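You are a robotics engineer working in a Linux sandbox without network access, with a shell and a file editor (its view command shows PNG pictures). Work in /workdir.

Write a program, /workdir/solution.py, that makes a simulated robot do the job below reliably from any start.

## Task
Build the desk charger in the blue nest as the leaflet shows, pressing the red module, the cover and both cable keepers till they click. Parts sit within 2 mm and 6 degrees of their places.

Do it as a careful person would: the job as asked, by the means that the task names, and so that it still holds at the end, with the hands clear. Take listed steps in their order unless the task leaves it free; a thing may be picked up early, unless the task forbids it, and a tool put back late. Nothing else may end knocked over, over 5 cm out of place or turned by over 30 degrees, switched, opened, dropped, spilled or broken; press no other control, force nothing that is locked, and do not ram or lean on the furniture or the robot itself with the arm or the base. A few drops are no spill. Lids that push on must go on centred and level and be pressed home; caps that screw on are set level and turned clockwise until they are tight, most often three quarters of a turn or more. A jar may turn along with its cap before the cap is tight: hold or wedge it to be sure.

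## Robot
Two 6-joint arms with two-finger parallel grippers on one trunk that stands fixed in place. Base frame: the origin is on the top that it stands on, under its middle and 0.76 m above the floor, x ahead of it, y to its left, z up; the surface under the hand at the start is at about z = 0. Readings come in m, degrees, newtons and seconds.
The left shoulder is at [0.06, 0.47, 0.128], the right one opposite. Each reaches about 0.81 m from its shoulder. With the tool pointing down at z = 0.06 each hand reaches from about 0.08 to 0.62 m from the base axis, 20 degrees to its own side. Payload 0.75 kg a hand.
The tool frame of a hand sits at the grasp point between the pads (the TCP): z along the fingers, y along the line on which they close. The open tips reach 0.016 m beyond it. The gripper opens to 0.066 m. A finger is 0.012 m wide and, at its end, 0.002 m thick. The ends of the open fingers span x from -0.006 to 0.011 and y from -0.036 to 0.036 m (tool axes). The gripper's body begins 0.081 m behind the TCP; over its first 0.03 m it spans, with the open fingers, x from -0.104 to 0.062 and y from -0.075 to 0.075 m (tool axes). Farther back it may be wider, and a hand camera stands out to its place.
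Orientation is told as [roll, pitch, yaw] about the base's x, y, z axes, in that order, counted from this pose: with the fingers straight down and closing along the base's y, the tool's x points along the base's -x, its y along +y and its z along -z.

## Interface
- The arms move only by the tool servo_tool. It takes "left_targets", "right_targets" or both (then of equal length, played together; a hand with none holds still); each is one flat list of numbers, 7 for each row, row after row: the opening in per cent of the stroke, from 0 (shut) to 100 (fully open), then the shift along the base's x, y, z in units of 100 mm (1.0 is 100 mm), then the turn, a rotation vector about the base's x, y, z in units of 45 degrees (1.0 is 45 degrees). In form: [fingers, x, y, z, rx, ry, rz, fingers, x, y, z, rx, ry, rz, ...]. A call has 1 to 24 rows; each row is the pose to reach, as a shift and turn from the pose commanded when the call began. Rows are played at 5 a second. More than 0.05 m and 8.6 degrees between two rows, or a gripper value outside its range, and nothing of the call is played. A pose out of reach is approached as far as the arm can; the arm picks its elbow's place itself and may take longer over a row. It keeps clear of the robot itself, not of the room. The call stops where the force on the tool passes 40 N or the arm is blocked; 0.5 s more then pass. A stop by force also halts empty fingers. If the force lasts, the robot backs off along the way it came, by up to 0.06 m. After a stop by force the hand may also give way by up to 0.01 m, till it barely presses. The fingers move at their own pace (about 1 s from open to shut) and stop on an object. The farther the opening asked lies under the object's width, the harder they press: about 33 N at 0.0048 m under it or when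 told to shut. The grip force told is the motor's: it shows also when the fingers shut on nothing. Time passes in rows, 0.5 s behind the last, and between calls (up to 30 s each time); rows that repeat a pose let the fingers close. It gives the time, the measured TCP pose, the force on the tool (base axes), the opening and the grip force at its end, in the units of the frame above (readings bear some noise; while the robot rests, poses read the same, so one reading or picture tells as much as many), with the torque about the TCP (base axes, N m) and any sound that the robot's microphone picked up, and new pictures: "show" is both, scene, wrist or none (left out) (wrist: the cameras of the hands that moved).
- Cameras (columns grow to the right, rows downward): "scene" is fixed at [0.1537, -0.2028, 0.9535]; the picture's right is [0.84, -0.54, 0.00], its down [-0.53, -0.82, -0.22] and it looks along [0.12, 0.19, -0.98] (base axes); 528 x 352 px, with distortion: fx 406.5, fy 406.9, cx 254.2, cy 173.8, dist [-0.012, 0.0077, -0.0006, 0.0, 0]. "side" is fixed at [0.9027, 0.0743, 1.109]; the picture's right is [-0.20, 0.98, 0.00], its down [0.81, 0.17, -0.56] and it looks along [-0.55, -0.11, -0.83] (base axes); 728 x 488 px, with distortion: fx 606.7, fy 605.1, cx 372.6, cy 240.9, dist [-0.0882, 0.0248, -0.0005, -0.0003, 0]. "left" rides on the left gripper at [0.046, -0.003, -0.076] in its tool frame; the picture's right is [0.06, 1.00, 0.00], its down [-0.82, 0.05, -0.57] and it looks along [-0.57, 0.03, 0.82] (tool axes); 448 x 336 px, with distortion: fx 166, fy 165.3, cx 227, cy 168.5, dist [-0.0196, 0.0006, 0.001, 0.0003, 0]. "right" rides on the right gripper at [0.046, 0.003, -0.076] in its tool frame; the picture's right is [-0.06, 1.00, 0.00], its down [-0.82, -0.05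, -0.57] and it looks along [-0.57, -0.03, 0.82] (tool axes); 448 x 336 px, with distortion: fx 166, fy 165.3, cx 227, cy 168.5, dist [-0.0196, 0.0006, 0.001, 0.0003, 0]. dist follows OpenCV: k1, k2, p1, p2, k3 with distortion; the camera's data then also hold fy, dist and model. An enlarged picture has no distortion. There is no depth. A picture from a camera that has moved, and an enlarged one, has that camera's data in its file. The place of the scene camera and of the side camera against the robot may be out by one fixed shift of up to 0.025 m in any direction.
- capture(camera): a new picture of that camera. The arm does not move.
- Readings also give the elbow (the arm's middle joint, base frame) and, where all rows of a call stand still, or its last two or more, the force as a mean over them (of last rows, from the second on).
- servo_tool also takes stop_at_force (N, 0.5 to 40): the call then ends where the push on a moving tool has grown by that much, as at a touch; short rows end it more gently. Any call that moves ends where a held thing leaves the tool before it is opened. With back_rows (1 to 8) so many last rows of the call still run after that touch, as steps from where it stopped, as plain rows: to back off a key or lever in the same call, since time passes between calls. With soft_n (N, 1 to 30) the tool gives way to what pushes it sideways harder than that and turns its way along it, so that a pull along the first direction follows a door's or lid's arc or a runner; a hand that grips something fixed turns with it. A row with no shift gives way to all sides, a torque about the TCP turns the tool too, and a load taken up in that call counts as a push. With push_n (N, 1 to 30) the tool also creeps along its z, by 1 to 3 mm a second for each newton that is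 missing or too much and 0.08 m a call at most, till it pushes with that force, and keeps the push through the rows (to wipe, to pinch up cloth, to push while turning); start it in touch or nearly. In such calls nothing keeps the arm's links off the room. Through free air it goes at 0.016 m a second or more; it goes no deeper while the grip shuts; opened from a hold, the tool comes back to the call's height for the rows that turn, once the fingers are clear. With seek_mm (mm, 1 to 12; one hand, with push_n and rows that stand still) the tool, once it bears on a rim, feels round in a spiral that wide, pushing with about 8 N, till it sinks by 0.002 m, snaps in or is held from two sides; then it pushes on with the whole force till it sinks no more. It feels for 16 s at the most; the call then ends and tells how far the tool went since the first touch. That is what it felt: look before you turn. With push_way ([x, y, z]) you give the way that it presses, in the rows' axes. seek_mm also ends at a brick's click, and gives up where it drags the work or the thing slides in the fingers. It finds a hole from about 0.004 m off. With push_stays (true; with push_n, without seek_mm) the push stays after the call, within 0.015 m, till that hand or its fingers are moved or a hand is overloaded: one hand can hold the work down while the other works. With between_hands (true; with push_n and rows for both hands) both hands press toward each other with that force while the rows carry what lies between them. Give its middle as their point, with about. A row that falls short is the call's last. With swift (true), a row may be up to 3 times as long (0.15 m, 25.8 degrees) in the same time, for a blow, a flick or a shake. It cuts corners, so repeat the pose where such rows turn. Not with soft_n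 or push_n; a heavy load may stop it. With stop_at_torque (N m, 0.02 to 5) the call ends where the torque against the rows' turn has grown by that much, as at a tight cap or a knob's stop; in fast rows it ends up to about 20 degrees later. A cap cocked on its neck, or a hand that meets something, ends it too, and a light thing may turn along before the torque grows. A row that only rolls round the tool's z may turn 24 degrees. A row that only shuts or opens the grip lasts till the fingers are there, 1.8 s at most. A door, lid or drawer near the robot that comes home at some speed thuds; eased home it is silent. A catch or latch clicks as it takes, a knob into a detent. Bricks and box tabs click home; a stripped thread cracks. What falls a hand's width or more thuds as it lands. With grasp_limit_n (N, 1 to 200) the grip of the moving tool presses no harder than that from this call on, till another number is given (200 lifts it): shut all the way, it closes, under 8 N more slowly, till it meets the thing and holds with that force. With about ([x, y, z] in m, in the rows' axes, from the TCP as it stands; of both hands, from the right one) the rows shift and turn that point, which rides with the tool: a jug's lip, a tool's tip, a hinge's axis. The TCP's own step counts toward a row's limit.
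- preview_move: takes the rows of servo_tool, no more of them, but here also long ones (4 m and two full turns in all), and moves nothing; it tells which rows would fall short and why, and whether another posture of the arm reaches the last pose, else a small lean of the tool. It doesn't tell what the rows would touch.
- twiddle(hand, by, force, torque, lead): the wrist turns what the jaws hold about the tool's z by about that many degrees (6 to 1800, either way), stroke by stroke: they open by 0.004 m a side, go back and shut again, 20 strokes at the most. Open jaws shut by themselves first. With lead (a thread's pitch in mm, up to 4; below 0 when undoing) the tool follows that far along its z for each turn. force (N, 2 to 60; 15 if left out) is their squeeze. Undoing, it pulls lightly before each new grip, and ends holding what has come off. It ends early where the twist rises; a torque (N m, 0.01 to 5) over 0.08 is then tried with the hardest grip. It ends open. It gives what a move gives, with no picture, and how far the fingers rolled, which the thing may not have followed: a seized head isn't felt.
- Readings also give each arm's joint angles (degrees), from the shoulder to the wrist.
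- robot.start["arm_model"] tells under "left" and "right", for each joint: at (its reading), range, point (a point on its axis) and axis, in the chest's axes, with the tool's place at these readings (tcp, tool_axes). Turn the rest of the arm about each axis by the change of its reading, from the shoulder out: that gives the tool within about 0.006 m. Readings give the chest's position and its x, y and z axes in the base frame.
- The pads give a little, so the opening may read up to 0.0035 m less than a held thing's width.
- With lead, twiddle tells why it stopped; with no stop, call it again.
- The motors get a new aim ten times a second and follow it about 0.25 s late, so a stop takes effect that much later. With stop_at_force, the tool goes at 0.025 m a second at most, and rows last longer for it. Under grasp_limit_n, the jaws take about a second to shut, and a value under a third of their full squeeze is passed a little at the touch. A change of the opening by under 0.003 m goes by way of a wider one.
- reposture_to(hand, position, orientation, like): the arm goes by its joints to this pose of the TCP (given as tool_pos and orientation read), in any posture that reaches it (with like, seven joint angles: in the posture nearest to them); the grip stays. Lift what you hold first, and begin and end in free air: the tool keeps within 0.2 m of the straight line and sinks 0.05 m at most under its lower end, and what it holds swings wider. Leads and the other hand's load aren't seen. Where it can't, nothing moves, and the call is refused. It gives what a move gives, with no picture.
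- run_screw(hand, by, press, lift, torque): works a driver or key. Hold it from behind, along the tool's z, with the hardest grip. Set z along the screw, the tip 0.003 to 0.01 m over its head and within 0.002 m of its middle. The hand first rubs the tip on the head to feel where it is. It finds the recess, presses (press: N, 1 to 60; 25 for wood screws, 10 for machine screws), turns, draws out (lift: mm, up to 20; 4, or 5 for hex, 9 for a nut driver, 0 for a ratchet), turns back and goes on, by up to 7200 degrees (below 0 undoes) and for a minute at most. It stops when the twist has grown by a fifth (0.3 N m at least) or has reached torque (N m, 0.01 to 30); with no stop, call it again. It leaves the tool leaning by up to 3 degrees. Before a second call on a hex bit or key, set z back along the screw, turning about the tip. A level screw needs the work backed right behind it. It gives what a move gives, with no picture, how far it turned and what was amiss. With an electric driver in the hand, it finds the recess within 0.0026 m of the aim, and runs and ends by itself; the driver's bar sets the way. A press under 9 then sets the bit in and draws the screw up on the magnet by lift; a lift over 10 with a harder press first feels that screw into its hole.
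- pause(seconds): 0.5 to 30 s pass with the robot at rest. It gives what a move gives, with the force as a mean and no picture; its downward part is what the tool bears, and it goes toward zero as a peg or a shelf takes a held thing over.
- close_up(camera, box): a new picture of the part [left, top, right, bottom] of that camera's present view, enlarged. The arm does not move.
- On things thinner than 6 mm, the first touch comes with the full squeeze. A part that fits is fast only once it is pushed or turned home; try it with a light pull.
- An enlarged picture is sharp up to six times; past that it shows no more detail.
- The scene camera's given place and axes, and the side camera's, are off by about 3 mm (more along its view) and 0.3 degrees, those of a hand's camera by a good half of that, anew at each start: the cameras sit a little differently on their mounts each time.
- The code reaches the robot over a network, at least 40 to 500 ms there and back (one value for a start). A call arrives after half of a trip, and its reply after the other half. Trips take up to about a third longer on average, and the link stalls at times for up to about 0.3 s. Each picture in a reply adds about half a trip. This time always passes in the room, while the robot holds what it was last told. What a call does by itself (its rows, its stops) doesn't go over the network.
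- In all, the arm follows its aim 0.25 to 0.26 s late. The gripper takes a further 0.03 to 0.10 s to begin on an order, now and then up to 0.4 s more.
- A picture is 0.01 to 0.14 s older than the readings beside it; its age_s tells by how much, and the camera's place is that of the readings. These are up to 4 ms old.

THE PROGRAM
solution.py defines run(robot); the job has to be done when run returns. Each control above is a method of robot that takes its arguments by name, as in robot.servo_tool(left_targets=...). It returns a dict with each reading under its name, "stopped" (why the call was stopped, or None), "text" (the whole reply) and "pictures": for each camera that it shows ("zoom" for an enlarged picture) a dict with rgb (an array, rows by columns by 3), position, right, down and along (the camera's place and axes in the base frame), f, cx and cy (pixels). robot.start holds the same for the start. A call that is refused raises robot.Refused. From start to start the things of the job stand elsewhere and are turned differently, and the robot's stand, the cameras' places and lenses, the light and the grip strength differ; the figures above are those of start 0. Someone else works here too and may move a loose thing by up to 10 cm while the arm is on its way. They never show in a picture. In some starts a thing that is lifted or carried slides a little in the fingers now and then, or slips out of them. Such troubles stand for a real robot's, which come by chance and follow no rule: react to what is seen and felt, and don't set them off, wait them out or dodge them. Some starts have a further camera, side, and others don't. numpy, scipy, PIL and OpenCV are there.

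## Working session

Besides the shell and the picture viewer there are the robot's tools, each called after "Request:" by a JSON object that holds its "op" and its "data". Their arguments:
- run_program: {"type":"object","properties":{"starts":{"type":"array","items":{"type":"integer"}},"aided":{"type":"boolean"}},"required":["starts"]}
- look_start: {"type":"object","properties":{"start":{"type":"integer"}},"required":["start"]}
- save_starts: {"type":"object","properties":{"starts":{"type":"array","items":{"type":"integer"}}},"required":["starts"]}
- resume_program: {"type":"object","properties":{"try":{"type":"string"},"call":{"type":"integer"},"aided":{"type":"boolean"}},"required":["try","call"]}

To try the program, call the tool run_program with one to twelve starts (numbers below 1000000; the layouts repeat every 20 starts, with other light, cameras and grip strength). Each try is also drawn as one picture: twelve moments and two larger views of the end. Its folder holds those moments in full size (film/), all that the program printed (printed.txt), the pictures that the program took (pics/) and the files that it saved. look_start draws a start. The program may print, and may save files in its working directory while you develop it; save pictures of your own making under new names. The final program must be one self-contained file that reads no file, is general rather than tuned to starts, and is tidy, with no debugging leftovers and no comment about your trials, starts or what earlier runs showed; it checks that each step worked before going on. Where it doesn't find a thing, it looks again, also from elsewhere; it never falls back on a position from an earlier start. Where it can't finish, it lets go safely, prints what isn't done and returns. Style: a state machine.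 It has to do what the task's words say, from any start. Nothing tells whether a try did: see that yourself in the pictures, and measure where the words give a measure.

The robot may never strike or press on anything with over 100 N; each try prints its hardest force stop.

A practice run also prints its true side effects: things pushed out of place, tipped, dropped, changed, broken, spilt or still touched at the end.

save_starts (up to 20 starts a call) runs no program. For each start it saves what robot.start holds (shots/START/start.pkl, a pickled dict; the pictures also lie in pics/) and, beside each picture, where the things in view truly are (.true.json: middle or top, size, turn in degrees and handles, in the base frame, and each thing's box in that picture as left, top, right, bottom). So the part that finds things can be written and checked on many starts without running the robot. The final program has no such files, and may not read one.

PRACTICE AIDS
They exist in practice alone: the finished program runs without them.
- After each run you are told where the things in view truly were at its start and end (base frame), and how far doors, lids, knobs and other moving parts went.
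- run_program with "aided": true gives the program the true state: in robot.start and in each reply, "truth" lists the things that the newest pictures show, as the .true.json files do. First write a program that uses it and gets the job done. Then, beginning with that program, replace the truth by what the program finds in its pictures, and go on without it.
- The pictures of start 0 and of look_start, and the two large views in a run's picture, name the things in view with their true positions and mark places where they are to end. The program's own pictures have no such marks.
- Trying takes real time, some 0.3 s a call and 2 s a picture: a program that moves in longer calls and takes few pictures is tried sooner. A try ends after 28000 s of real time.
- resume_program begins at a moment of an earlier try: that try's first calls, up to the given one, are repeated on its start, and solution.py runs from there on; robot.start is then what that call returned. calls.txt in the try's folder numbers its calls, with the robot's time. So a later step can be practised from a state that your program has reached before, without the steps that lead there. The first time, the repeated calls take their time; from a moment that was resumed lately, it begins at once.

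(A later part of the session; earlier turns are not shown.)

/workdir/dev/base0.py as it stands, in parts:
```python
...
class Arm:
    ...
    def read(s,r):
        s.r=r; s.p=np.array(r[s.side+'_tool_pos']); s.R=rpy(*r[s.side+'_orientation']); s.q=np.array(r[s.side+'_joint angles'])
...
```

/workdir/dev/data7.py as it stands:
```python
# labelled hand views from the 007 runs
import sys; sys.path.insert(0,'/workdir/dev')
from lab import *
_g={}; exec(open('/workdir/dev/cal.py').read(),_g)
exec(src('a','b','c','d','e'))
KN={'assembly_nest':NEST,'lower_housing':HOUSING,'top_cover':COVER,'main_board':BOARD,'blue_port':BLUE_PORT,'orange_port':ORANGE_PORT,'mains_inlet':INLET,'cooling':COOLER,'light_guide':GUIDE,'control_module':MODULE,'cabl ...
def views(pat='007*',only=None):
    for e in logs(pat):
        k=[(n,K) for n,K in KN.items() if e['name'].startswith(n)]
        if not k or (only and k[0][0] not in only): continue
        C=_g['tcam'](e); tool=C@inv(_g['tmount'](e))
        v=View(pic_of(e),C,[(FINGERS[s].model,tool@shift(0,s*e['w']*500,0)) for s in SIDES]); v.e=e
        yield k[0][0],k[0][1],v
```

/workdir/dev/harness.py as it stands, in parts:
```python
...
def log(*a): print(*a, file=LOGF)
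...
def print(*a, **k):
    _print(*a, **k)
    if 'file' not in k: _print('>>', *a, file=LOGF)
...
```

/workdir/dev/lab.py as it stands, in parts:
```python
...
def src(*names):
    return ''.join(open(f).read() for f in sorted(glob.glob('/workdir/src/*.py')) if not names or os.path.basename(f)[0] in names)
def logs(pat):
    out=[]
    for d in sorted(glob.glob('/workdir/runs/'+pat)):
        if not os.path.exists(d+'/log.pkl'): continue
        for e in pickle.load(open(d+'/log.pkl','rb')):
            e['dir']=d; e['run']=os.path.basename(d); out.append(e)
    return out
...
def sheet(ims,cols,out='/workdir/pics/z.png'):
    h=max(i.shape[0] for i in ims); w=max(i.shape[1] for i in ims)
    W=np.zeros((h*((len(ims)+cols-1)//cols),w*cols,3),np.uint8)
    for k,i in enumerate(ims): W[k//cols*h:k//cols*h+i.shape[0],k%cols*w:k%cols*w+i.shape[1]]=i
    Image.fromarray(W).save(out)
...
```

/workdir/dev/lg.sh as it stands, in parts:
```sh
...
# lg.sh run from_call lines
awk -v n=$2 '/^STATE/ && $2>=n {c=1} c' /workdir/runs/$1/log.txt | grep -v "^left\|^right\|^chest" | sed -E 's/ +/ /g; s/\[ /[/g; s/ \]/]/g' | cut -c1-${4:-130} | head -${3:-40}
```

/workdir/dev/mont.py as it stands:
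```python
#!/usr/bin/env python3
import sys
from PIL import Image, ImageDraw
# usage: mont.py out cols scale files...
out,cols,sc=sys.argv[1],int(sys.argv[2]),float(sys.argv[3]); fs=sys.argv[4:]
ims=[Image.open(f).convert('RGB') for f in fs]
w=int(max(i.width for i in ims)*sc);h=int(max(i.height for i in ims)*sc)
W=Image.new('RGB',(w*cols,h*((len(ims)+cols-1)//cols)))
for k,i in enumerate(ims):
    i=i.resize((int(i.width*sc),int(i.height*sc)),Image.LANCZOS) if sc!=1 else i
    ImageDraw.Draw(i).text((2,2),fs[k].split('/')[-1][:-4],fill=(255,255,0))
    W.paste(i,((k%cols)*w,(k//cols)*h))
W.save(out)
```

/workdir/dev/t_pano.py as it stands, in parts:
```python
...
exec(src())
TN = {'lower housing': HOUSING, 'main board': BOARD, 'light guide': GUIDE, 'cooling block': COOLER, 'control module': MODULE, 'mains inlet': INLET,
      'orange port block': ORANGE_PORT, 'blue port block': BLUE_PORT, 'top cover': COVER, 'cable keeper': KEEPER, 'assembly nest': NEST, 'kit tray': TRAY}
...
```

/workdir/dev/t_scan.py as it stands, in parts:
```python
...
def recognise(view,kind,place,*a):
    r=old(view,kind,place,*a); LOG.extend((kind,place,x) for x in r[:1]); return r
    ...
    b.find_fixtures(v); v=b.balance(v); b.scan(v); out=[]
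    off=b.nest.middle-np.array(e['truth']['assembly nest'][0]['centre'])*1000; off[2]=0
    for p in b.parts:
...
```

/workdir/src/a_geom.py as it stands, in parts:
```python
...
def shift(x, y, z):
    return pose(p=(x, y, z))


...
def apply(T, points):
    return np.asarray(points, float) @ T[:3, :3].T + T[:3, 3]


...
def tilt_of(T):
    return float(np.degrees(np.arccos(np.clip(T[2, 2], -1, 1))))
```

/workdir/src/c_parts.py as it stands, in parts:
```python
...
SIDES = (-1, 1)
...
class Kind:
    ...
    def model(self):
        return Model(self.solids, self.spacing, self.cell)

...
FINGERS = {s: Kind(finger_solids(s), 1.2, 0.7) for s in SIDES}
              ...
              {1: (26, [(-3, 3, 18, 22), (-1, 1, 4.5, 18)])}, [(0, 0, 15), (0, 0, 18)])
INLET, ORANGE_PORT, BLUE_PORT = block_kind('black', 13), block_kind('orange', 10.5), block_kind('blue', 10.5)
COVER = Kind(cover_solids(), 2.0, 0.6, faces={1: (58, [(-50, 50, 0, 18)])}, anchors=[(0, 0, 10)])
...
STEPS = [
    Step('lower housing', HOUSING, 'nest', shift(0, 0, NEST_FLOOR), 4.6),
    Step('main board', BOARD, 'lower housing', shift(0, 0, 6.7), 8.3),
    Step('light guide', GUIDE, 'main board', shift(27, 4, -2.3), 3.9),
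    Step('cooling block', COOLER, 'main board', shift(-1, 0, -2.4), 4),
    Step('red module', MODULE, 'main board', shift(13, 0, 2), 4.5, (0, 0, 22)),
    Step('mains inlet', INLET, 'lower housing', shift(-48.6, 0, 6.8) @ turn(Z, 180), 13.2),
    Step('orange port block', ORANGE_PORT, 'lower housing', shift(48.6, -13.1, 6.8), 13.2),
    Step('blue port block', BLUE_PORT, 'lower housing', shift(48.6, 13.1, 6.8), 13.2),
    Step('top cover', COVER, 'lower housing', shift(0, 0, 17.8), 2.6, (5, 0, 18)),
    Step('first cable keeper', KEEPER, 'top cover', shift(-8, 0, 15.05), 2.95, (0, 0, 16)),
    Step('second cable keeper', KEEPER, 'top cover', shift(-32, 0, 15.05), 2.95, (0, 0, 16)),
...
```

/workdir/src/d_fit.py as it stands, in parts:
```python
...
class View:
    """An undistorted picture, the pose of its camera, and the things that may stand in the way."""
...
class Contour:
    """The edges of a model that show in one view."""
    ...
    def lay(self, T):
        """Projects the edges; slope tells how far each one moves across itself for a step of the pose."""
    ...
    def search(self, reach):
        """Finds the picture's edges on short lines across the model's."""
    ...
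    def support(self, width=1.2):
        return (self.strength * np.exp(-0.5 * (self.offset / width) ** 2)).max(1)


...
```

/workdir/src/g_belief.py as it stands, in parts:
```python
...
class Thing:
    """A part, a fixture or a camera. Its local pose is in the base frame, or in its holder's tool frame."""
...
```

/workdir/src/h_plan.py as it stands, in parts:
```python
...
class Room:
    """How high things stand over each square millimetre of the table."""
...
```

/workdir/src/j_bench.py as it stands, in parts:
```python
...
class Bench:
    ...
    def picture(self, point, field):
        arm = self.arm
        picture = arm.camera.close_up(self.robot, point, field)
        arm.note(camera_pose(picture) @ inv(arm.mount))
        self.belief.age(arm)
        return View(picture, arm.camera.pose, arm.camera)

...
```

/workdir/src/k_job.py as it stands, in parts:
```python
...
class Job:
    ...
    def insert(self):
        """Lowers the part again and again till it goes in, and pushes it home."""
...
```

```bash
cd /workdir && python dev/mont.py /tmp/m.png 3 1 runs/022_start1/v/0134o.png runs/022_start1/v/0138o.png runs/022_start5/v/0125o.png runs/022_start6/v/0129o.png runs/022_start1/v/0221o.png runs/022_start1/v/0223o.png runs/022_start1/v/0324o.png runs/022_start5/v/0277o.png runs/022_start6/v/0331o.png; cat src/d_fit.py
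```

```text
# ---------------------------------------------------------------- pictures and pose fitting

def camera_pose(picture):
    u, _, vt = np.linalg.svd(np.c_[picture['right'], picture['down'], picture['along']])
    return pose(u @ vt, np.array(picture['position']) * 1000)


class View:
    """An undistorted picture, the pose of its camera, and the things that may stand in the way."""

    def __init__(self, picture, camera, source=None):
        self.picture, self.source = picture, source
        self.mount = inv(source.pose) @ camera if source else None
        self.rgb = cv2.GaussianBlur(picture['rgb'].astype(np.float32), (0, 0), 0.8)
        self.f, self.centre = picture['f'], np.array([picture['cx'], picture['cy']])
        self.shape = np.array(self.rgb.shape[1::-1])
        self.camera, self.blockers, self.colours = camera, [], {}
        self.dx = cv2.Scharr(self.rgb, cv2.CV_32F, 1, 0, scale=1 / 32)
        self.dy = cv2.Scharr(self.rgb, cv2.CV_32F, 0, 1, scale=1 / 32)

    def refresh(self):
        """Takes over what has been learnt since about where the camera is."""
        self.camera = self.source.pose @ self.mount

    def crop(self, point, field):
        """The part of the view that shows a field that wide round a point."""
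        pixel, depth = self.project(point)
        half = field / 2 * self.f / depth
        (u0, v0), (u1, v1) = np.clip(pixel - half, 0, self.shape - 16).astype(int), np.clip(pixel + half, 16, self.shape).astype(int)
        part = View(dict(rgb=self.picture['rgb'][v0:v1, u0:u1], f=self.f, cx=self.centre[0] - u0, cy=self.centre[1] - v0), self.camera)
        part.blockers = self.blockers
        return part

    def suits(self, colour):
        """For each pixel, whether it could have this colour: 0 to 1."""
        if colour not in self.colours:
            self.colours[colour] = likeness(self.rgb, colour, 2.0)
        return self.colours[colour]

    def project(self, points):
        local = apply(inv(self.camera), points)
        depth = np.maximum(local[..., 2:], 1.0)
        return local[..., :2] / depth * self.f + self.centre, depth[..., 0]

    def ray(self, pixels):
        pixels = np.asarray(pixels, float)
        return unit(np.insert((pixels - self.centre) / self.f, 2, 1.0, axis=-1) @ self.camera[:3, :3].T)

    def on_level(self, pixels, height):
        ray = self.ray(pixels)
        return self.camera[:3, 3] + ray * ((height - self.camera[2, 3]) / np.minimum(ray[..., 2:], -0.05))

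    def inside(self, pixels, margin=3):
        return ((pixels > margin) & (pixels < self.shape - 1 - margin)).all(-1)

    def free(self, points):
        """Which points lie in the picture and behind none of the blockers."""
        free = self.inside(self.project(points)[0])
        for model, T in self.blockers:
            back = inv(T)
            free[free] = ~model.hides(apply(back, points[free]), apply(back, self.camera[:3, 3]))
        return free

    def sample(self, image, pixels):
        flat = pixels.reshape(-1, pixels.shape[-2], 2).astype(np.float32)
        values = cv2.remap(image, flat, None, cv2.INTER_LINEAR, borderMode=cv2.BORDER_REPLICATE)
        return values.reshape(*pixels.shape[:-1], -1)


def unstacked(pixels, along, cell):
    """The length that each piece of edge counts for, where several may lie on one another in the picture."""
    lengths, cells = np.linalg.norm(along, axis=1), (pixels // cell).astype(np.int64)
    upright = np.abs(along[:, 0]) > np.abs(along[:, 1])
    group = np.unique((cells[:, 0] * 100000 + cells[:, 1]) * 2 + upright, return_inverse=True)[1]
    return lengths * np.minimum(1, 1.4 * cell / (np.bincount(group, lengths)[group] + 1e-9))


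class Contour:
    """The edges of a model that show in one view."""

    def __init__(self, view, model, T, most=500):
        self.view, self.model = view, model
        index, points, rim, outward, colours = model.edges_seen(apply(inv(T), view.camera[:3, 3]))
        keep = np.flatnonzero(view.free(apply(T, points + 0.5 * outward)))
        self.share, self.thinning = len(keep) / max(len(points), 1), max(len(keep) / most, 1)
        keep = keep[np.linspace(0, len(keep) - 1, min(most, len(keep))).astype(int)]
        self.index, self.points, self.rim, self.outward = index[keep], points[keep], rim[keep], outward[keep]
        self.colours = colours[keep]

    def lay(self, T):
        """Projects the edges; slope tells how far each one moves across itself for a step of the pose."""
        view, world = self.view, apply(T, self.points)
        self.pixels, depth = view.project(world)
        along = view.project(world + 0.1 * self.model.along[self.index] @ T[:3, :3].T)[0] - self.pixels
        self.scale = view.f / depth
        pieces = 10 * along * self.model.length[self.index, None]
        self.weight = unstacked(self.pixels, pieces, max(2.5, self.model.spacing * self.scale.mean())) / self.scale
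        self.length = self.weight.sum() * self.thinning
        self.weight /= max(self.weight.mean(), 1e-9)
        self.across = unit(along) @ [[0, 1], [-1, 0]]
        out = view.project(world + 0.1 * self.outward @ T[:3, :3].T)[0] - self.pixels
        self.across *= np.where((out * self.across).sum(1) < 0, -1, 1)[:, None]
        local = np.c_[self.across, -(self.across * (self.pixels - view.centre)).sum(1) / view.f] * self.scale[:, None]
        push = local @ view.camera[:3, :3].T
        self.slope = np.c_[push, np.radians(np.cross(world - T[:3, 3], push))]

    def search(self, reach):
        """Finds the picture's edges on short lines across the model's."""
        steps = np.arange(-reach, reach + 1.0)
        lines = self.pixels[:, None] + self.across[:, None] * steps[:, None]
        dx, dy = self.view.sample(self.view.dx, lines), self.view.sample(self.view.dy, lines)
        a, b = self.across[:, None, :1].astype(np.float32), self.across[:, None, 1:].astype(np.float32)
        across, along = ((dx * a + dy * b) ** 2).sum(2), ((dy * a - dx * b) ** 2).sum(2)
        size = np.sqrt(across)
        low, mid, high = size[:, :-2], size[:, 1:-1], size[:, 2:]
        peak = (mid > low) & (mid >= high)
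        self.offset = steps[1:-1] + peak * 0.5 * (high - low) / np.maximum(2 * mid - low - high, 1e-6)
        sharp = (across / (across + along + 1e-6))[:, 1:-1] ** 6
        self.strength = peak * sharp * mid ** 2 / (mid ** 2 + 3.5 ** 2) * (0.15 + 0.85 * self.coloured(lines))
        self.pull = self.strength * np.sqrt(np.minimum(mid, 40) / 10 + 0.2)

    def coloured(self, lines):
        """Whether an edge at each step of the lines would have the model's colours beside it."""
        suit = np.zeros(lines.shape[:2], np.float32)
        for k in np.unique(self.colours):
            mine = (self.colours == k).any(1)
            suit[mine] = np.maximum(suit[mine], self.view.sample(self.view.suits(self.model.colours[k]), lines[mine])[..., 0])
        nearby = cv2.dilate(np.pad(suit, ((0, 0), (1, 1)), mode='edge'), np.ones((1, 3)))
        inner, outer = nearby[:, :-4], nearby[:, 4:]
        return np.where(self.rim[:, None], inner, np.minimum(inner, outer))

    def residual(self, moved, width):
        miss = self.offset - moved[:, None]
        vote = self.pull * np.exp(-0.5 * (miss / width) ** 2)
        total = vote.sum(1)
        return (vote * miss).sum(1) / (total + 1e-9), self.weight * total / (total + 0.25)

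    def support(self, width=1.2):
        return (self.strength * np.exp(-0.5 * (self.offset / width) ** 2)).max(1)


def fit(model, T, views, widths=(5, 3, 1.6, 1.0), prior=None, most=500):
    """Moves a pose till the model's edges lie on the pictures'.

    widths: how far off, in pixels, an edge may be in each round.
    prior: a pose and the 6x6 information that holds the result near it.
    Returns the pose, the share of edges found, and the information in the pictures.
    """
    info, contours = np.zeros((6, 6)), []
    for width in widths:
        contours = [c for c in (Contour(view, model, T, most) for view in views) if len(c.index) > 5]
        if not contours:
            return T, 0.0, info
        for c in contours:
            c.lay(T)
            c.search(int(3 * width) + 2)
        step = np.zeros(6)
        for _ in range(5):
            info, force = np.zeros((6, 6)), np.zeros(6)
            for c in contours:
                miss, weight = c.residual(c.slope @ step, width)
                weight = weight * min(1.0, 60 / len(miss)) / (0.5 * width) ** 2
                info += (c.slope.T * weight) @ c.slope
                force += c.slope.T @ (weight * miss)
            stiffness = info + 0.02 * np.eye(6)
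            if prior is not None:
                stiffness, force = stiffness + prior[1], force + prior[1] @ (gap(prior[0], T) - step)
            step += np.linalg.solve(stiffness, force)
        T = nudged(T, step)
    for c in contours:
        c.lay(T)
        c.search(4)
    found = sum(c.support() @ c.weight for c in contours) / sum(c.weight.sum() for c in contours)
    return T, float(found), info


def anneal(model, T, view, doubt, seed):
    """Tries many poses that the covariance allows, ever closer round the best, and returns the best."""
    contour, dice = Contour(view, model, T, 220), np.random.default_rng(seed)
    if len(contour.index) <= 5:
        return T
    contour.lay(T)
    root = np.linalg.cholesky(doubt)
    slope = (contour.slope @ root).astype(np.float32)
    blur = np.linalg.norm(slope, axis=1).max()
    reach = int(min(3 * blur, 80)) + 4
    contour.search(reach)
    starts = np.arange(len(slope)) * (2 * reach - 1) + reach - 0.5
    draws = 1.2 * dice.standard_normal((2000, 6), np.float32)
    for scatter in (0.5, 0.35, 0.24, 0.16, 0.1, 0.06, 0.04):
        width = max(0.3 * scatter * blur, 1.0)
        table = cv2.GaussianBlur(contour.strength.astype(np.float32), (0, 1), width) * 2.5 * width
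        table = (np.minimum(table, 1) - 0.5 * cv2.blur(np.minimum(table, 1), (int(8 * width), 1))).ravel()
        moved = np.clip(draws @ slope.T, 1 - reach, reach - 1)
        score = table[(moved + starts).astype(np.int32)] @ contour.weight / len(slope) - 0.002 * (draws ** 2).sum(1)
        best = draws[np.argsort(-score)[:int(10 + 120 * scatter)]]
        draws = np.vstack([best, best[dice.integers(len(best), size=900)] + scatter * dice.standard_normal((900, 6), np.float32)])
    return nudged(T, root @ best[0])


class Matcher:
    """Slides a model's edges over a shrunken picture."""

    BINS = 12

    def __init__(self, view, zoom, slack=1.0):
        self.view, self.zoom = view, min(zoom, 1.0)
        small = cv2.resize(view.rgb, None, fx=self.zoom, fy=self.zoom, interpolation=cv2.INTER_AREA)
        small = cv2.GaussianBlur(small, (0, 0), 0.6)
        dx, dy = cv2.Scharr(small, cv2.CV_32F, 1, 0, scale=1 / 32), cv2.Scharr(small, cv2.CV_32F, 0, 1, scale=1 / 32)
        xx, xy, yy = (dx * dx).sum(2), (dx * dy).sum(2), (dy * dy).sum(2)
        size = np.sqrt(xx + yy)
        size *= size > 0.6 * cv2.dilate(size, np.ones((3, 3)))
        strength, heading = size ** 2 / (size ** 2 + 6.0 ** 2), np.arctan2(2 * xy, xx - yy)
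        self.pad = max(small.shape[:2]) // 2
        self.maps = []
        for k in range(self.BINS):
            match = strength * (0.5 + 0.5 * np.cos(heading - 2 * np.pi * k / self.BINS)) ** 8
            match = cv2.GaussianBlur(cv2.dilate(match, np.ones((3, 3))), (0, 0), 0.8 * slack)
            match -= 0.6 * cv2.blur(match, (15, 15))
            self.maps.append(cv2.copyMakeBorder(match, *[self.pad] * 4, cv2.BORDER_CONSTANT, value=0.1))

    def scores(self, model, T, first, count):
        """The table of scores for the shifts, in shrunken pixels, from the first on."""
        view = self.view
        index, points, *_ = model.edges_seen(apply(inv(T), view.camera[:3, 3]))
        world = apply(T, points)
        pixels, depth = view.project(world)
        along = view.project(world + model.along[index] @ T[:3, :3].T * model.length[index, None])[0] - pixels
        run = np.cumsum(unstacked(pixels, along, 2.5 / self.zoom))
        pick = np.searchsorted(run, (np.arange(80) + 0.5) / 80 * run[-1])
        bins = np.round((np.arctan2(along[pick, 1], along[pick, 0]) / np.pi + 0.5) * self.BINS).astype(int) % self.BINS
        spots = np.round((pixels[pick] + 0.5) * self.zoom - 0.5).astype(int) + self.pad + first
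        total = np.zeros(count[::-1], np.float32)
        for k, (u, v) in zip(bins, np.clip(spots, 0, np.subtract(self.maps[0].shape[::-1], count))):
            total += self.maps[k][v:v + count[1], u:u + count[0]]
        return total / len(pick) * np.sqrt(run[-1] * depth.mean() / view.f / (5 * model.size))

    def best(self, model, T, reach):
        """The best score within reach pixels, and the pose moved there on its level."""
        reach = min(int(reach * self.zoom), self.pad)
        table = self.scores(model, T, -reach, (2 * reach + 1,) * 2)
        v, u = np.unravel_index(table.argmax(), table.shape)
        middle = apply(T, model.middle)
        moved = self.view.on_level(self.view.project(middle)[0] + np.subtract((u, v), reach) / self.zoom, middle[2])
        return float(table[v, u]), shift(*(moved - middle)) @ T
```

View /tmp/m.png

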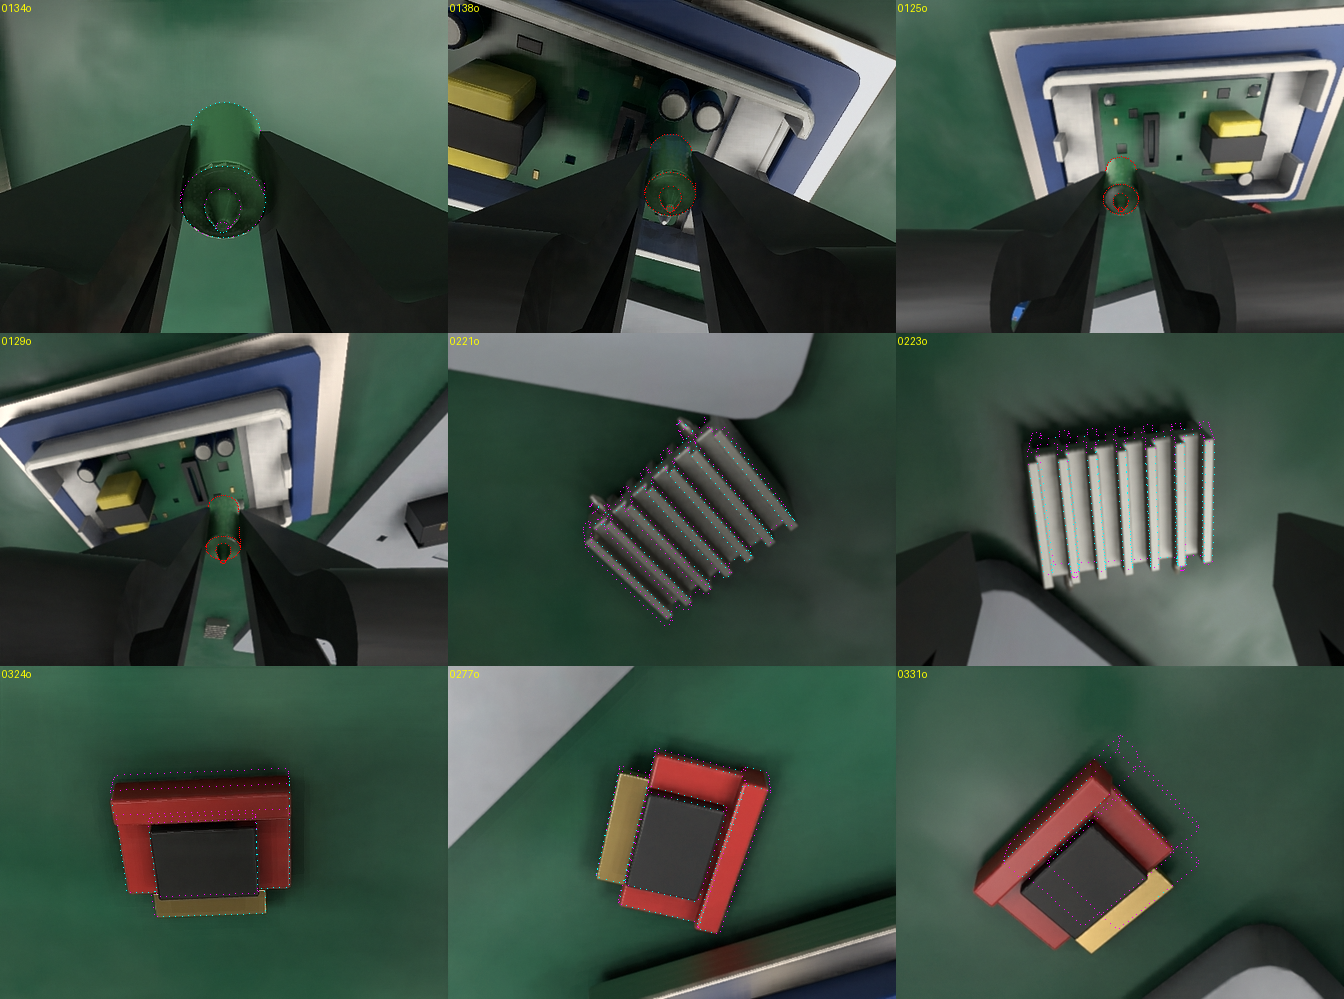

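```bash
cd /workdir && cat src/e_find.py && cat dev/t_rec.py && sed -n 1,187p src/b_model.py | grep -n "def \|class " 
```

```text
# ---------------------------------------------------------------- recognising things

# For each colour: its hue and how far that may be off, and its ranges of saturation and value.
SHADES = {
    'black': (0, 180, 0.0, 0.3, 0.0, 0.36), 'grey': (0, 180, 0.0, 0.2, 0.14, 0.68), 'metal': (0, 180, 0.0, 0.24, 0.12, 1.0),
    'steel': (0, 180, 0.0, 0.24, 0.33, 1.0), 'white': (0, 180, 0.0, 0.24, 0.4, 1.0),
    'blue': (219, 12, 0.3, 1.0, 0.15, 1.0), 'navy': (223, 12, 0.28, 1.0, 0.15, 0.85), 'red': (0, 10, 0.35, 1.0, 0.15, 1.0),
    'orange': (24, 8, 0.5, 1.0, 0.2, 1.0), 'gold': (42, 14, 0.25, 1.0, 0.3, 1.0), 'yellow': (53, 10, 0.38, 1.0, 0.2, 1.0),
    'green': (134, 18, 0.2, 1.0, 0.1, 0.9), 'mint': (124, 16, 0.27, 0.6, 0.3, 1.0),
    'gleam': (45, 40, 0.03, 0.3, 0.7, 1.0),
}
# How some colours look where they mirror the lamps, and how much that counts.
SHEENS = {'black': ('grey', 0.7), 'gold': ('gleam', 1.0)}


def likeness(rgb, colour, lenience=1.0):
    """How well each pixel, in an array of rows, suits the colour: 0 to 1."""
    hue, off, s0, s1, v0, v1 = SHADES[colour]
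    h, s, v = np.moveaxis(cv2.cvtColor(rgb / np.float32(255), cv2.COLOR_RGB2HSV), -1, 0)
    miss = np.maximum.reduce([(np.abs((h - hue + 180) % 360 - 180) - off) / 10, (s0 - s) / 0.1,
                              (s - s1) / 0.1 * np.minimum(v / 0.25 / lenience, 1) ** 2, (v0 - v) / 0.1, (v - v1) / 0.1])
    sheen, credit = SHEENS.get(colour, (None, 0))
    return np.clip(1 - miss / lenience, credit and credit * likeness(rgb, sheen, lenience), 1)


def colour_match(view, model, T):
    """The share of the visible surface that has the right colour, and a bonus for each colour seen."""
    eye = apply(inv(T), view.camera[:3, 3])
    index = model.faces_seen(eye)
    index = index[view.free(apply(T, model.skin[index]))]
    if len(index) < 5:
        return 0.0, 0.0
    rgb = view.sample(view.rgb, view.project(apply(T, model.skin[index]))[0][None])
    weight = (model.skin_normal[index] * unit(eye - model.skin[index])).sum(1)
    total, bonus = 0.0, 0.0
    for k, colour in enumerate(model.colours):
        mine = model.skin_colour[index] == k
        if mine.any():
            match = likeness(rgb[:, mine], colour)[0] @ weight[mine]
            total += match
            bonus += (match / weight[mine].sum() - 0.5) * min(1.0, weight[mine].sum() / 4)
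    return total / weight.sum(), bonus


class Sighting:
    """A pose of a thing, and how well one picture bears it out."""

    def __init__(self, view, model, T):
        self.T, self.support, self.colour, self.score = T, 0.0, 0.0, -9.0
        contour = Contour(view, model, T, 700)
        self.share = contour.share
        if len(contour.index) > 5:
            contour.lay(T)
            contour.search(4)
            self.support = contour.support() @ contour.weight / contour.weight.sum()
            self.colour, bonus = colour_match(view, model, T)
            self.score = (self.support - 0.3) * np.sqrt(contour.length / (5 * model.size)) + 0.5 * (self.colour - 1) + 0.1 * bonus


def lying_ways(kind, step, rests=None):
    """The distinct rotations in which the thing may rest on a level surface."""
    ways = []
    for up in kind.rests if rests is None else rests:
        period = 360 / len(kind.twins) if abs(up[2]) > 0.5 else 360
        ways += [rot(Z * yaw) @ aligning(up, Z) for yaw in np.arange(0, period, step)]
    return ways


def twin_near(kind, T, near):
    """Of the poses in which the thing looks the same as in T, the one nearest to another."""
    return min((T @ twin for twin in kind.twins), key=lambda U: angle(U @ inv(near)))


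def distinct(kind, poses, most):
    kept = []
    for T in poses:
        middle = apply(T, kind.model.middle)
        if all(np.linalg.norm(middle - apply(U, kind.model.middle)) > 0.25 * kind.model.size
               or angle(twin_near(kind, T, U) @ inv(U)) > 17 for U in kept):
            kept.append(T)
        if len(kept) == most:
            break
    return kept


def recognise(view, kind, place, reach, room=None, firmness=(0,) * 6):
    """The likeliest poses of a thing whose middle is within reach of a place, best first.

    room: what the thing may lie or lean on; without it, it is flat on the table.
    firmness: for each axis, how much the fit keeps to the resting pose that it starts from.
    """
    model, floors = kind.model, room.floors(place, reach + 0.3 * kind.model.size) if room else [0]
    scale = view.f / view.project(np.array([place[0], place[1], max(floors)]))[1]
    matcher = Matcher(view, 80 / (scale * model.size))
    widths = [w for w in (14, 9, 6, 4, 2.5, 1.6) if w < 0.04 * scale * model.size] + [1.0]

    def matched(poses, span, most):
        ranked = sorted((matcher.best(model, T, span * scale) for T in poses), key=lambda found: -found[0])
        return distinct(kind, (T for _, T in ranked if not room or room.bears(model, T)), most)

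    def fitted(poses):
        hold = np.diag(np.add([0.02, 0.02, 0.05, 0.02, 0.02, 0.01], firmness))
        return [Sighting(view, model, fit(model, T, [view], widths, (T, hold), 300)[0]) for T in poses]

    level = [kind.resting(R, place, floor) for R in lying_ways(kind, 10) for floor in floors]
    found = fitted(matched(level, reach, 8))
    if len(floors) > 1 and max([0] + [s.support for s in found]) < 0.68:
        ranked = sorted((matcher.best(model, T, reach * scale) for T in level[::len(floors)]), key=lambda found: -found[0])
        leaning = [kind.resting(rot(rot(Z * way) @ X * lean) @ T[:3, :3], apply(T, model.middle), min(floors))
                   for T in distinct(kind, [T for _, T in ranked], 4) for way in range(0, 360, 45) for lean in (17, 34)]
        found += fitted(matched(leaning, 0.25 * model.size, 5))
    found.sort(key=lambda s: -s.score)
    kept = distinct(kind, [s.T for s in found], 5)
    return [s for s in found if any(s.T is T for T in kept)]


def silhouette(view, points, margin):
    """The pixels within the margin, in mm, of the hull of some points."""
    mask = cv2.fillConvexPoly(np.zeros(view.shape[::-1], np.uint8), cv2.convexHull(view.project(points)[0].astype(np.int32)), 1)
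    size = np.ones((2 * round(abs(margin) * view.f / view.camera[2, 3]) + 1,) * 2)
    return (cv2.dilate if margin > 0 else cv2.erode)(mask, size) > 0


def foreign(view, tray):
    """The pixels of a top view that show neither the bare mat nor the bare tray."""
    red, green, blue = np.moveaxis(view.rgb, -1, 0)
    mat = (green > 1.04 * red + 1) & (green > 0.97 * blue) & (green > 1.03 * (red + blue) / 2 + 1)
    edges = np.sqrt((view.dx ** 2 + view.dy ** 2).sum(2)) > 5 + 0.04 * green
    hull = apply(tray.pose, TRAY.model.hull)
    top, whole = silhouette(view, hull[hull[:, 2] > TRAY_TOP / 2], -2), silhouette(view, hull, 2)
    found = np.where(whole, edges & top, edges | ~mat).astype(np.uint8)
    return cv2.morphologyEx(found, cv2.MORPH_CLOSE, cv2.getStructuringElement(cv2.MORPH_ELLIPSE, (11, 11))) > 0


def likely_places(view, kind, most, strange=None):
    """The places in a top view where the thing's edges and colours match best.

    strange: the pixels that nothing explains so far; a small thing has to be an island of them.
    """
    model, scale = kind.model, view.f / view.camera[2, 3]
    matcher = Matcher(view, 6.6 / np.sqrt(model.size) / scale)
    shape = np.round(view.shape * matcher.zoom).astype(int)
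    width = 0.13 * model.size * scale * matcher.zoom

    def blurred(image, widths=1):
        return cv2.GaussianBlur(cv2.resize(image.astype(np.float32), tuple(shape), interpolation=cv2.INTER_AREA), (0, 0), widths * width)

    shares = np.bincount(model.skin_colour, minlength=len(model.colours)) / len(model.skin)
    weight = sum(np.minimum(blurred(likeness(view.rgb, colour, 1.5), 1 if share > 0.9 else 1.6), 0.6 * share)
                 for colour, share in zip(model.colours, shares)) ** 2 / 0.36
    if strange is not None:
        weight *= np.minimum(blurred(strange) / 0.6, 1) * np.clip(1.3 - 1.8 * blurred(strange, 5), 0, 1)
    edges, cell = np.zeros_like(weight), int(0.21 * view.f * matcher.zoom)
    for u, v in itertools.product(range(0, shape[0], cell), range(0, shape[1], cell)):
        area = edges[v:v + cell, u:u + cell]
        if weight[v:v + cell, u:u + cell].max() > 0.25 * weight.max():
            place = view.on_level((np.array([u, v]) + cell / 2) / matcher.zoom, 10)
            for R in lying_ways(kind, 100 / np.sqrt(model.size)):
                T = kind.resting(R, place, 0 if kind in (NEST, TRAY) else TRAY_TOP / 2)
                middle = view.project(apply(T, model.middle))[0]
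                first = np.array([u, v]) - np.round((middle + 0.5) * matcher.zoom - 0.5).astype(int)
                np.maximum(area, matcher.scores(model, T, first, area.shape[::-1]), out=area)
    merit, places = edges * weight, []
    while len(places) < most and merit.max() > 0.03:
        pixel = np.unravel_index(merit.argmax(), merit.shape)[::-1]
        places.append(view.on_level((np.array(pixel) + 0.5) / matcher.zoom - 0.5, 0.5 * (TRAY_TOP + model.middle[2])))
        cv2.circle(merit, tuple(map(int, pixel)), int(4 * width), 0, -1)
    return places
exec(open('/workdir/dev/data7.py').read())
rng=np.random.default_rng(0); bad=[]
for n,K,v in views(sys.argv[1]):
    if n=='assembly_nest' and v.e['name'][-1]!='0': continue
    t=v.e['truth']; c=np.array(t['centre'])*1000; m=K.model
    fl=[0] if t['foot_top_z'][0]<0.004 else [12]
    t0=time.time(); F=recognise(v,K,c+np.r_[rng.normal(0,3,2),0],fl,15); s=F[0]
    dy=(yaw_of(s.T)-t['yaw']+(180 if n=='mains_inlet' else 0)); per=360/len(K.twins); dy=(dy+per/2)%per-per/2
    err=apply(s.T,m.middle)-c; ok=abs(tilt_of(s.T)-t['tilt'])<5 and np.linalg.norm(err)<8 and (t['tilt']>45 or abs(dy)<5)
    print(v.e['run'][9:],v.e['name'][:6],'OK ' if ok else 'BAD','tilt %d/%d dy %.0f'%(tilt_of(s.T),t['tilt'],dy),'sup %.2f col %.2f'%(s.support,s.colour),' '.join('%.2f'%f.score for f in F[:3]),'%.1fs'%(time.time()-t0))
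    if not ok: bad.append(draw(v,m,s.T,v.e['run']+v.e['name']))
if bad: sheet(bad[:8],4,'/workdir/pics/bad%s.png'%sys.argv[2])
5:class Solid:
8:    def __init__(self, points, colour, fillet=0.0, paint=False):
11:    def prepare(self):
21:    def holds(self, points):
26:def outline(u, v, radius=0.0, steps=4):
36:def circle(u, v, radius, steps=20):
41:def loft(layers, colour, axis=2, **options):
46:def box(x, y, z, colour, radius=0.0, **options):
50:def lathe(x, y, profile, colour, steps=20, **options):
54:class Model:
59:    def __init__(self, solids, spacing, cell):
73:    def material(self, points):
83:    def sample_edges(self, spacing):
97:        def around(a):
117:    def sample_faces(self, spacing):
133:    def fill_grid(self):
146:    def filled(self, points):
151:    def hides(self, points, eye):
167:    def edges_seen(self, eye):
185:    def faces_seen(self, eye):
```

```bash
cd /workdir && cat > dev/rep.py <<'E'
# offline replay helpers
import sys,re
sys.path.insert(0,'/workdir/dev')
from lab import *
exec(src())
np.set_printoptions(precision=2,suppress=True,linewidth=170)
KINDS={k:v for k,v in list(globals().items()) if isinstance(v,Kind)}
TRUE={'HOUSING':'lower housing','BOARD':'main board','GUIDE':'light guide','COOLER':'cooling block','MODULE':'control module','INLET':'mains inlet','ORANGE_PORT':'orange port block','BLUE_PORT':'blue port block','COVER':'top cover','KEEPER':'cable keeper','NEST':'assembly nest'}
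def load(run,n):
    f='/workdir/runs/%s/v/%04d'%(run,n); d=pickle.load(open(f+'.pkl','rb'))
    v=View(dict(rgb=np.array(Image.open(f+'.png').convert('RGB')).astype(np.float32),f=d['f'],cx=d['centre'][0],cy=d['centre'][1]),d['camera']); v.d=d; v.name=run[4:]+':%d'%n
    return v
def block(v,skip,fingers=True):
    d=v.d
    v.blockers=[(FINGERS[s].model,d['tool']@shift(0,s*d['width']/2,0)) for s in SIDES]*fingers
    v.blockers+=[(KINDS[n].model,T) for k,(n,T,*_) in enumerate(d['things']) if k!=skip and np.linalg.norm(T[:3,3]-d['things'][skip][1][:3,3])<(KINDS[n].model.size/2+70)]
def room_of(d,skip):
    th=[Thing(KINDS[n],T) for k,(n,T,h,_) in enumerate(d['things']) if k!=skip and not h]
    return Room(th[0],th[1:],np.zeros(Room.SHAPE,np.float32))
def truth_of(v,name,near):
    c=[t for t in v.d['truth'] or [] if t['name']==TRUE[name]]
    return min(c,key=lambda t:np.linalg.norm(np.array(t['centre'])*1000-near)) if c else None
def drawn(v,model,T,text=''):
    im=np.clip(v.picture['rgb'],0,255).astype(np.uint8).copy(); c=Contour(v,model,T,1500)
    if len(c.index)>5:
        c.lay(T); c.search(4)
        for p,s in zip(c.pixels,c.support()):
            x,y=int(round(p[0])),int(round(p[1]))
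            if 0<=x<im.shape[1] and 0<=y<im.shape[0]: im[y,x]=(0,255,255) if s>0.35 else (255,0,255)
    cv2.putText(im,v.name+' '+text,(3,12),0,0.42,(255,255,0)); return im
def locates(pat):
    for d in sorted(glob.glob('/workdir/runs/'+pat)):
        run=os.path.basename(d); first=None
        for line in open(d+'/log.txt'):
            w=line.split()
            if line.startswith('STATE'): first=int(w[1]) if 'find' in w else None
            elif w[:1]==['track'] and first is not None and w[1].isdigit(): first=int(w[1])
            elif w[:1]==['adopt'] and first is not None:
                ns=[n for n in range(first+1,int(w[1])+1) if os.path.exists(d+'/v/%04d.pkl'%n)]
                mid=np.array([float(x) for x in re.search(r'\[(.*?)\]',line).group(1).split()])
                yield run,w[2],ns,mid
E
cat > /tmp/z.py <<'E'
exec(open('/workdir/dev/rep.py').read())
ims=[]
for run,name,ns,mid in locates('022*'):
    if name not in sys.argv[1].split(','): continue
    K=KINDS[name]; m=K.model; out=[]
    for n in ns:
        v=load(run,n); k=min((k for k,t in enumerate(v.d['things']) if t[0]==name),key=lambda k:np.linalg.norm(apply(v.d['things'][k][1],m.middle)-mid))
        block(v,k); place=apply(v.d['things'][k][1],m.middle)
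        F=recognise(v,K,place,14,room_of(v.d,k)); t=truth_of(v,name,mid)
        print(v.name,name,'true',t and (np.array(t['centre'])*1000,t['yaw'],t['tilt']),'adopted',mid,' | '.join('%s t%.0f s%.2f c%.2f %.2f'%(apply(s.T,m.middle).round(1),tilt_of(s.T),s.support,s.colour,s.score) for s in F[:2]))
        ims.append(drawn(v,m,F[0].T))
    if len(ims)>=int(sys.argv[2]): break
sheet(ims[:12],4,'/tmp/m.png')
E
export OMP_NUM_THREADS=1 OPENBLAS_NUM_THREADS=1; python /tmp/z.py MODULE 12
```

```text
start1:322 MODULE true (array([261., 133.,   3.]), 7.0, 90) adopted [257.71 131.5    3.05] [258.9 130.   -0.9] t89 s0.66 c0.96 0.52 | [269.7 124.  -18. ] t16 s0.52 c0.95 0.18
start1:324 MODULE true (array([261., 133.,   3.]), 7.0, 90) adopted [257.71 131.5    3.05] [257.7 131.5   3. ] t88 s0.79 c0.96 0.64 | [255.7 131.1   1.8] t168 s0.23 c0.88 -0.04
start1:346 MODULE true (array([261., 133.,   3.]), 7.0, 90) adopted [257.32 131.95   2.39] [259.  130.1  -0.7] t90 s0.66 c0.96 0.53 | [257.5 129.1  -6.1] t103 s0.29 c0.62 -0.19
start1:348 MODULE true (array([261., 133.,   3.]), 7.0, 90) adopted [257.32 131.95   2.39] [257.3 132.    2.3] t88 s0.75 c0.96 0.62 | [257.  132.2   1.2] t100 s0.33 c0.59 -0.17
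start1:370 MODULE true (array([261., 133.,   3.]), 7.0, 90) adopted [257.6  131.88   2.46] [259.2 130.1  -0.6] t90 s0.65 c0.96 0.53 | [259.4 131.2   1.5] t90 s0.35 c0.58 -0.16
start1:372 MODULE true (array([261., 133.,   3.]), 7.0, 90) adopted [257.6  131.88   2.46] [257.5 131.9   2.3] t88 s0.75 c0.96 0.62 | [257.8 131.    8.4] t170 s0.27 c0.73 -0.10
start1:394 MODULE true (array([261., 133.,   3.]), 7.0, 90) adopted [257.44 131.95   2.37] [259.4 130.1  -0.7] t90 s0.65 c0.96 0.52 | [260.1 129.3  -2.5] t87 s0.36 c0.59 -0.15
start1:396 MODULE true (array([261., 133.,   3.]), 7.0, 90) adopted [257.44 131.95   2.37] [257.4 132.    2.3] t88 s0.75 c0.96 0.62 | [254.3 131.7   2.2] t170 s0.27 c0.75 -0.08
start1:418 MODULE true (array([261., 133.,   3.]), 7.0, 90) adopted [257.73 132.11   2.25] [259.3 130.2  -0.7] t90 s0.66 c0.96 0.53 | [269.7 125.  -16.7] t15 s0.49 c0.95 0.16
start1:420 MODULE true (array([261., 133.,   3.]), 7.0, 90) adopted [257.73 132.11   2.25] [257.7 132.1   2.2] t88 s0.74 c0.96 0.61 | [254.7 131.9   2.4] t169 s0.26 c0.75 -0.09
start1:442 MODULE true (array([261., 133.,   3.]), 7.0, 90) adopted [257.68 132.03   2.59] [259.5 130.3  -0.5] t89 s0.66 c0.96 0.53 | [258.1 129.   -6.6] t103 s0.28 c0.62 -0.20
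start1:444 MODULE true (array([261., 133.,   3.]), 7.0, 90) adopted [257.68 132.03   2.59] [257.6 132.    2.5] t88 s0.73 c0.96 0.61 | [255.8 131.6   4.9] t169 s0.26 c0.76 -0.09
```

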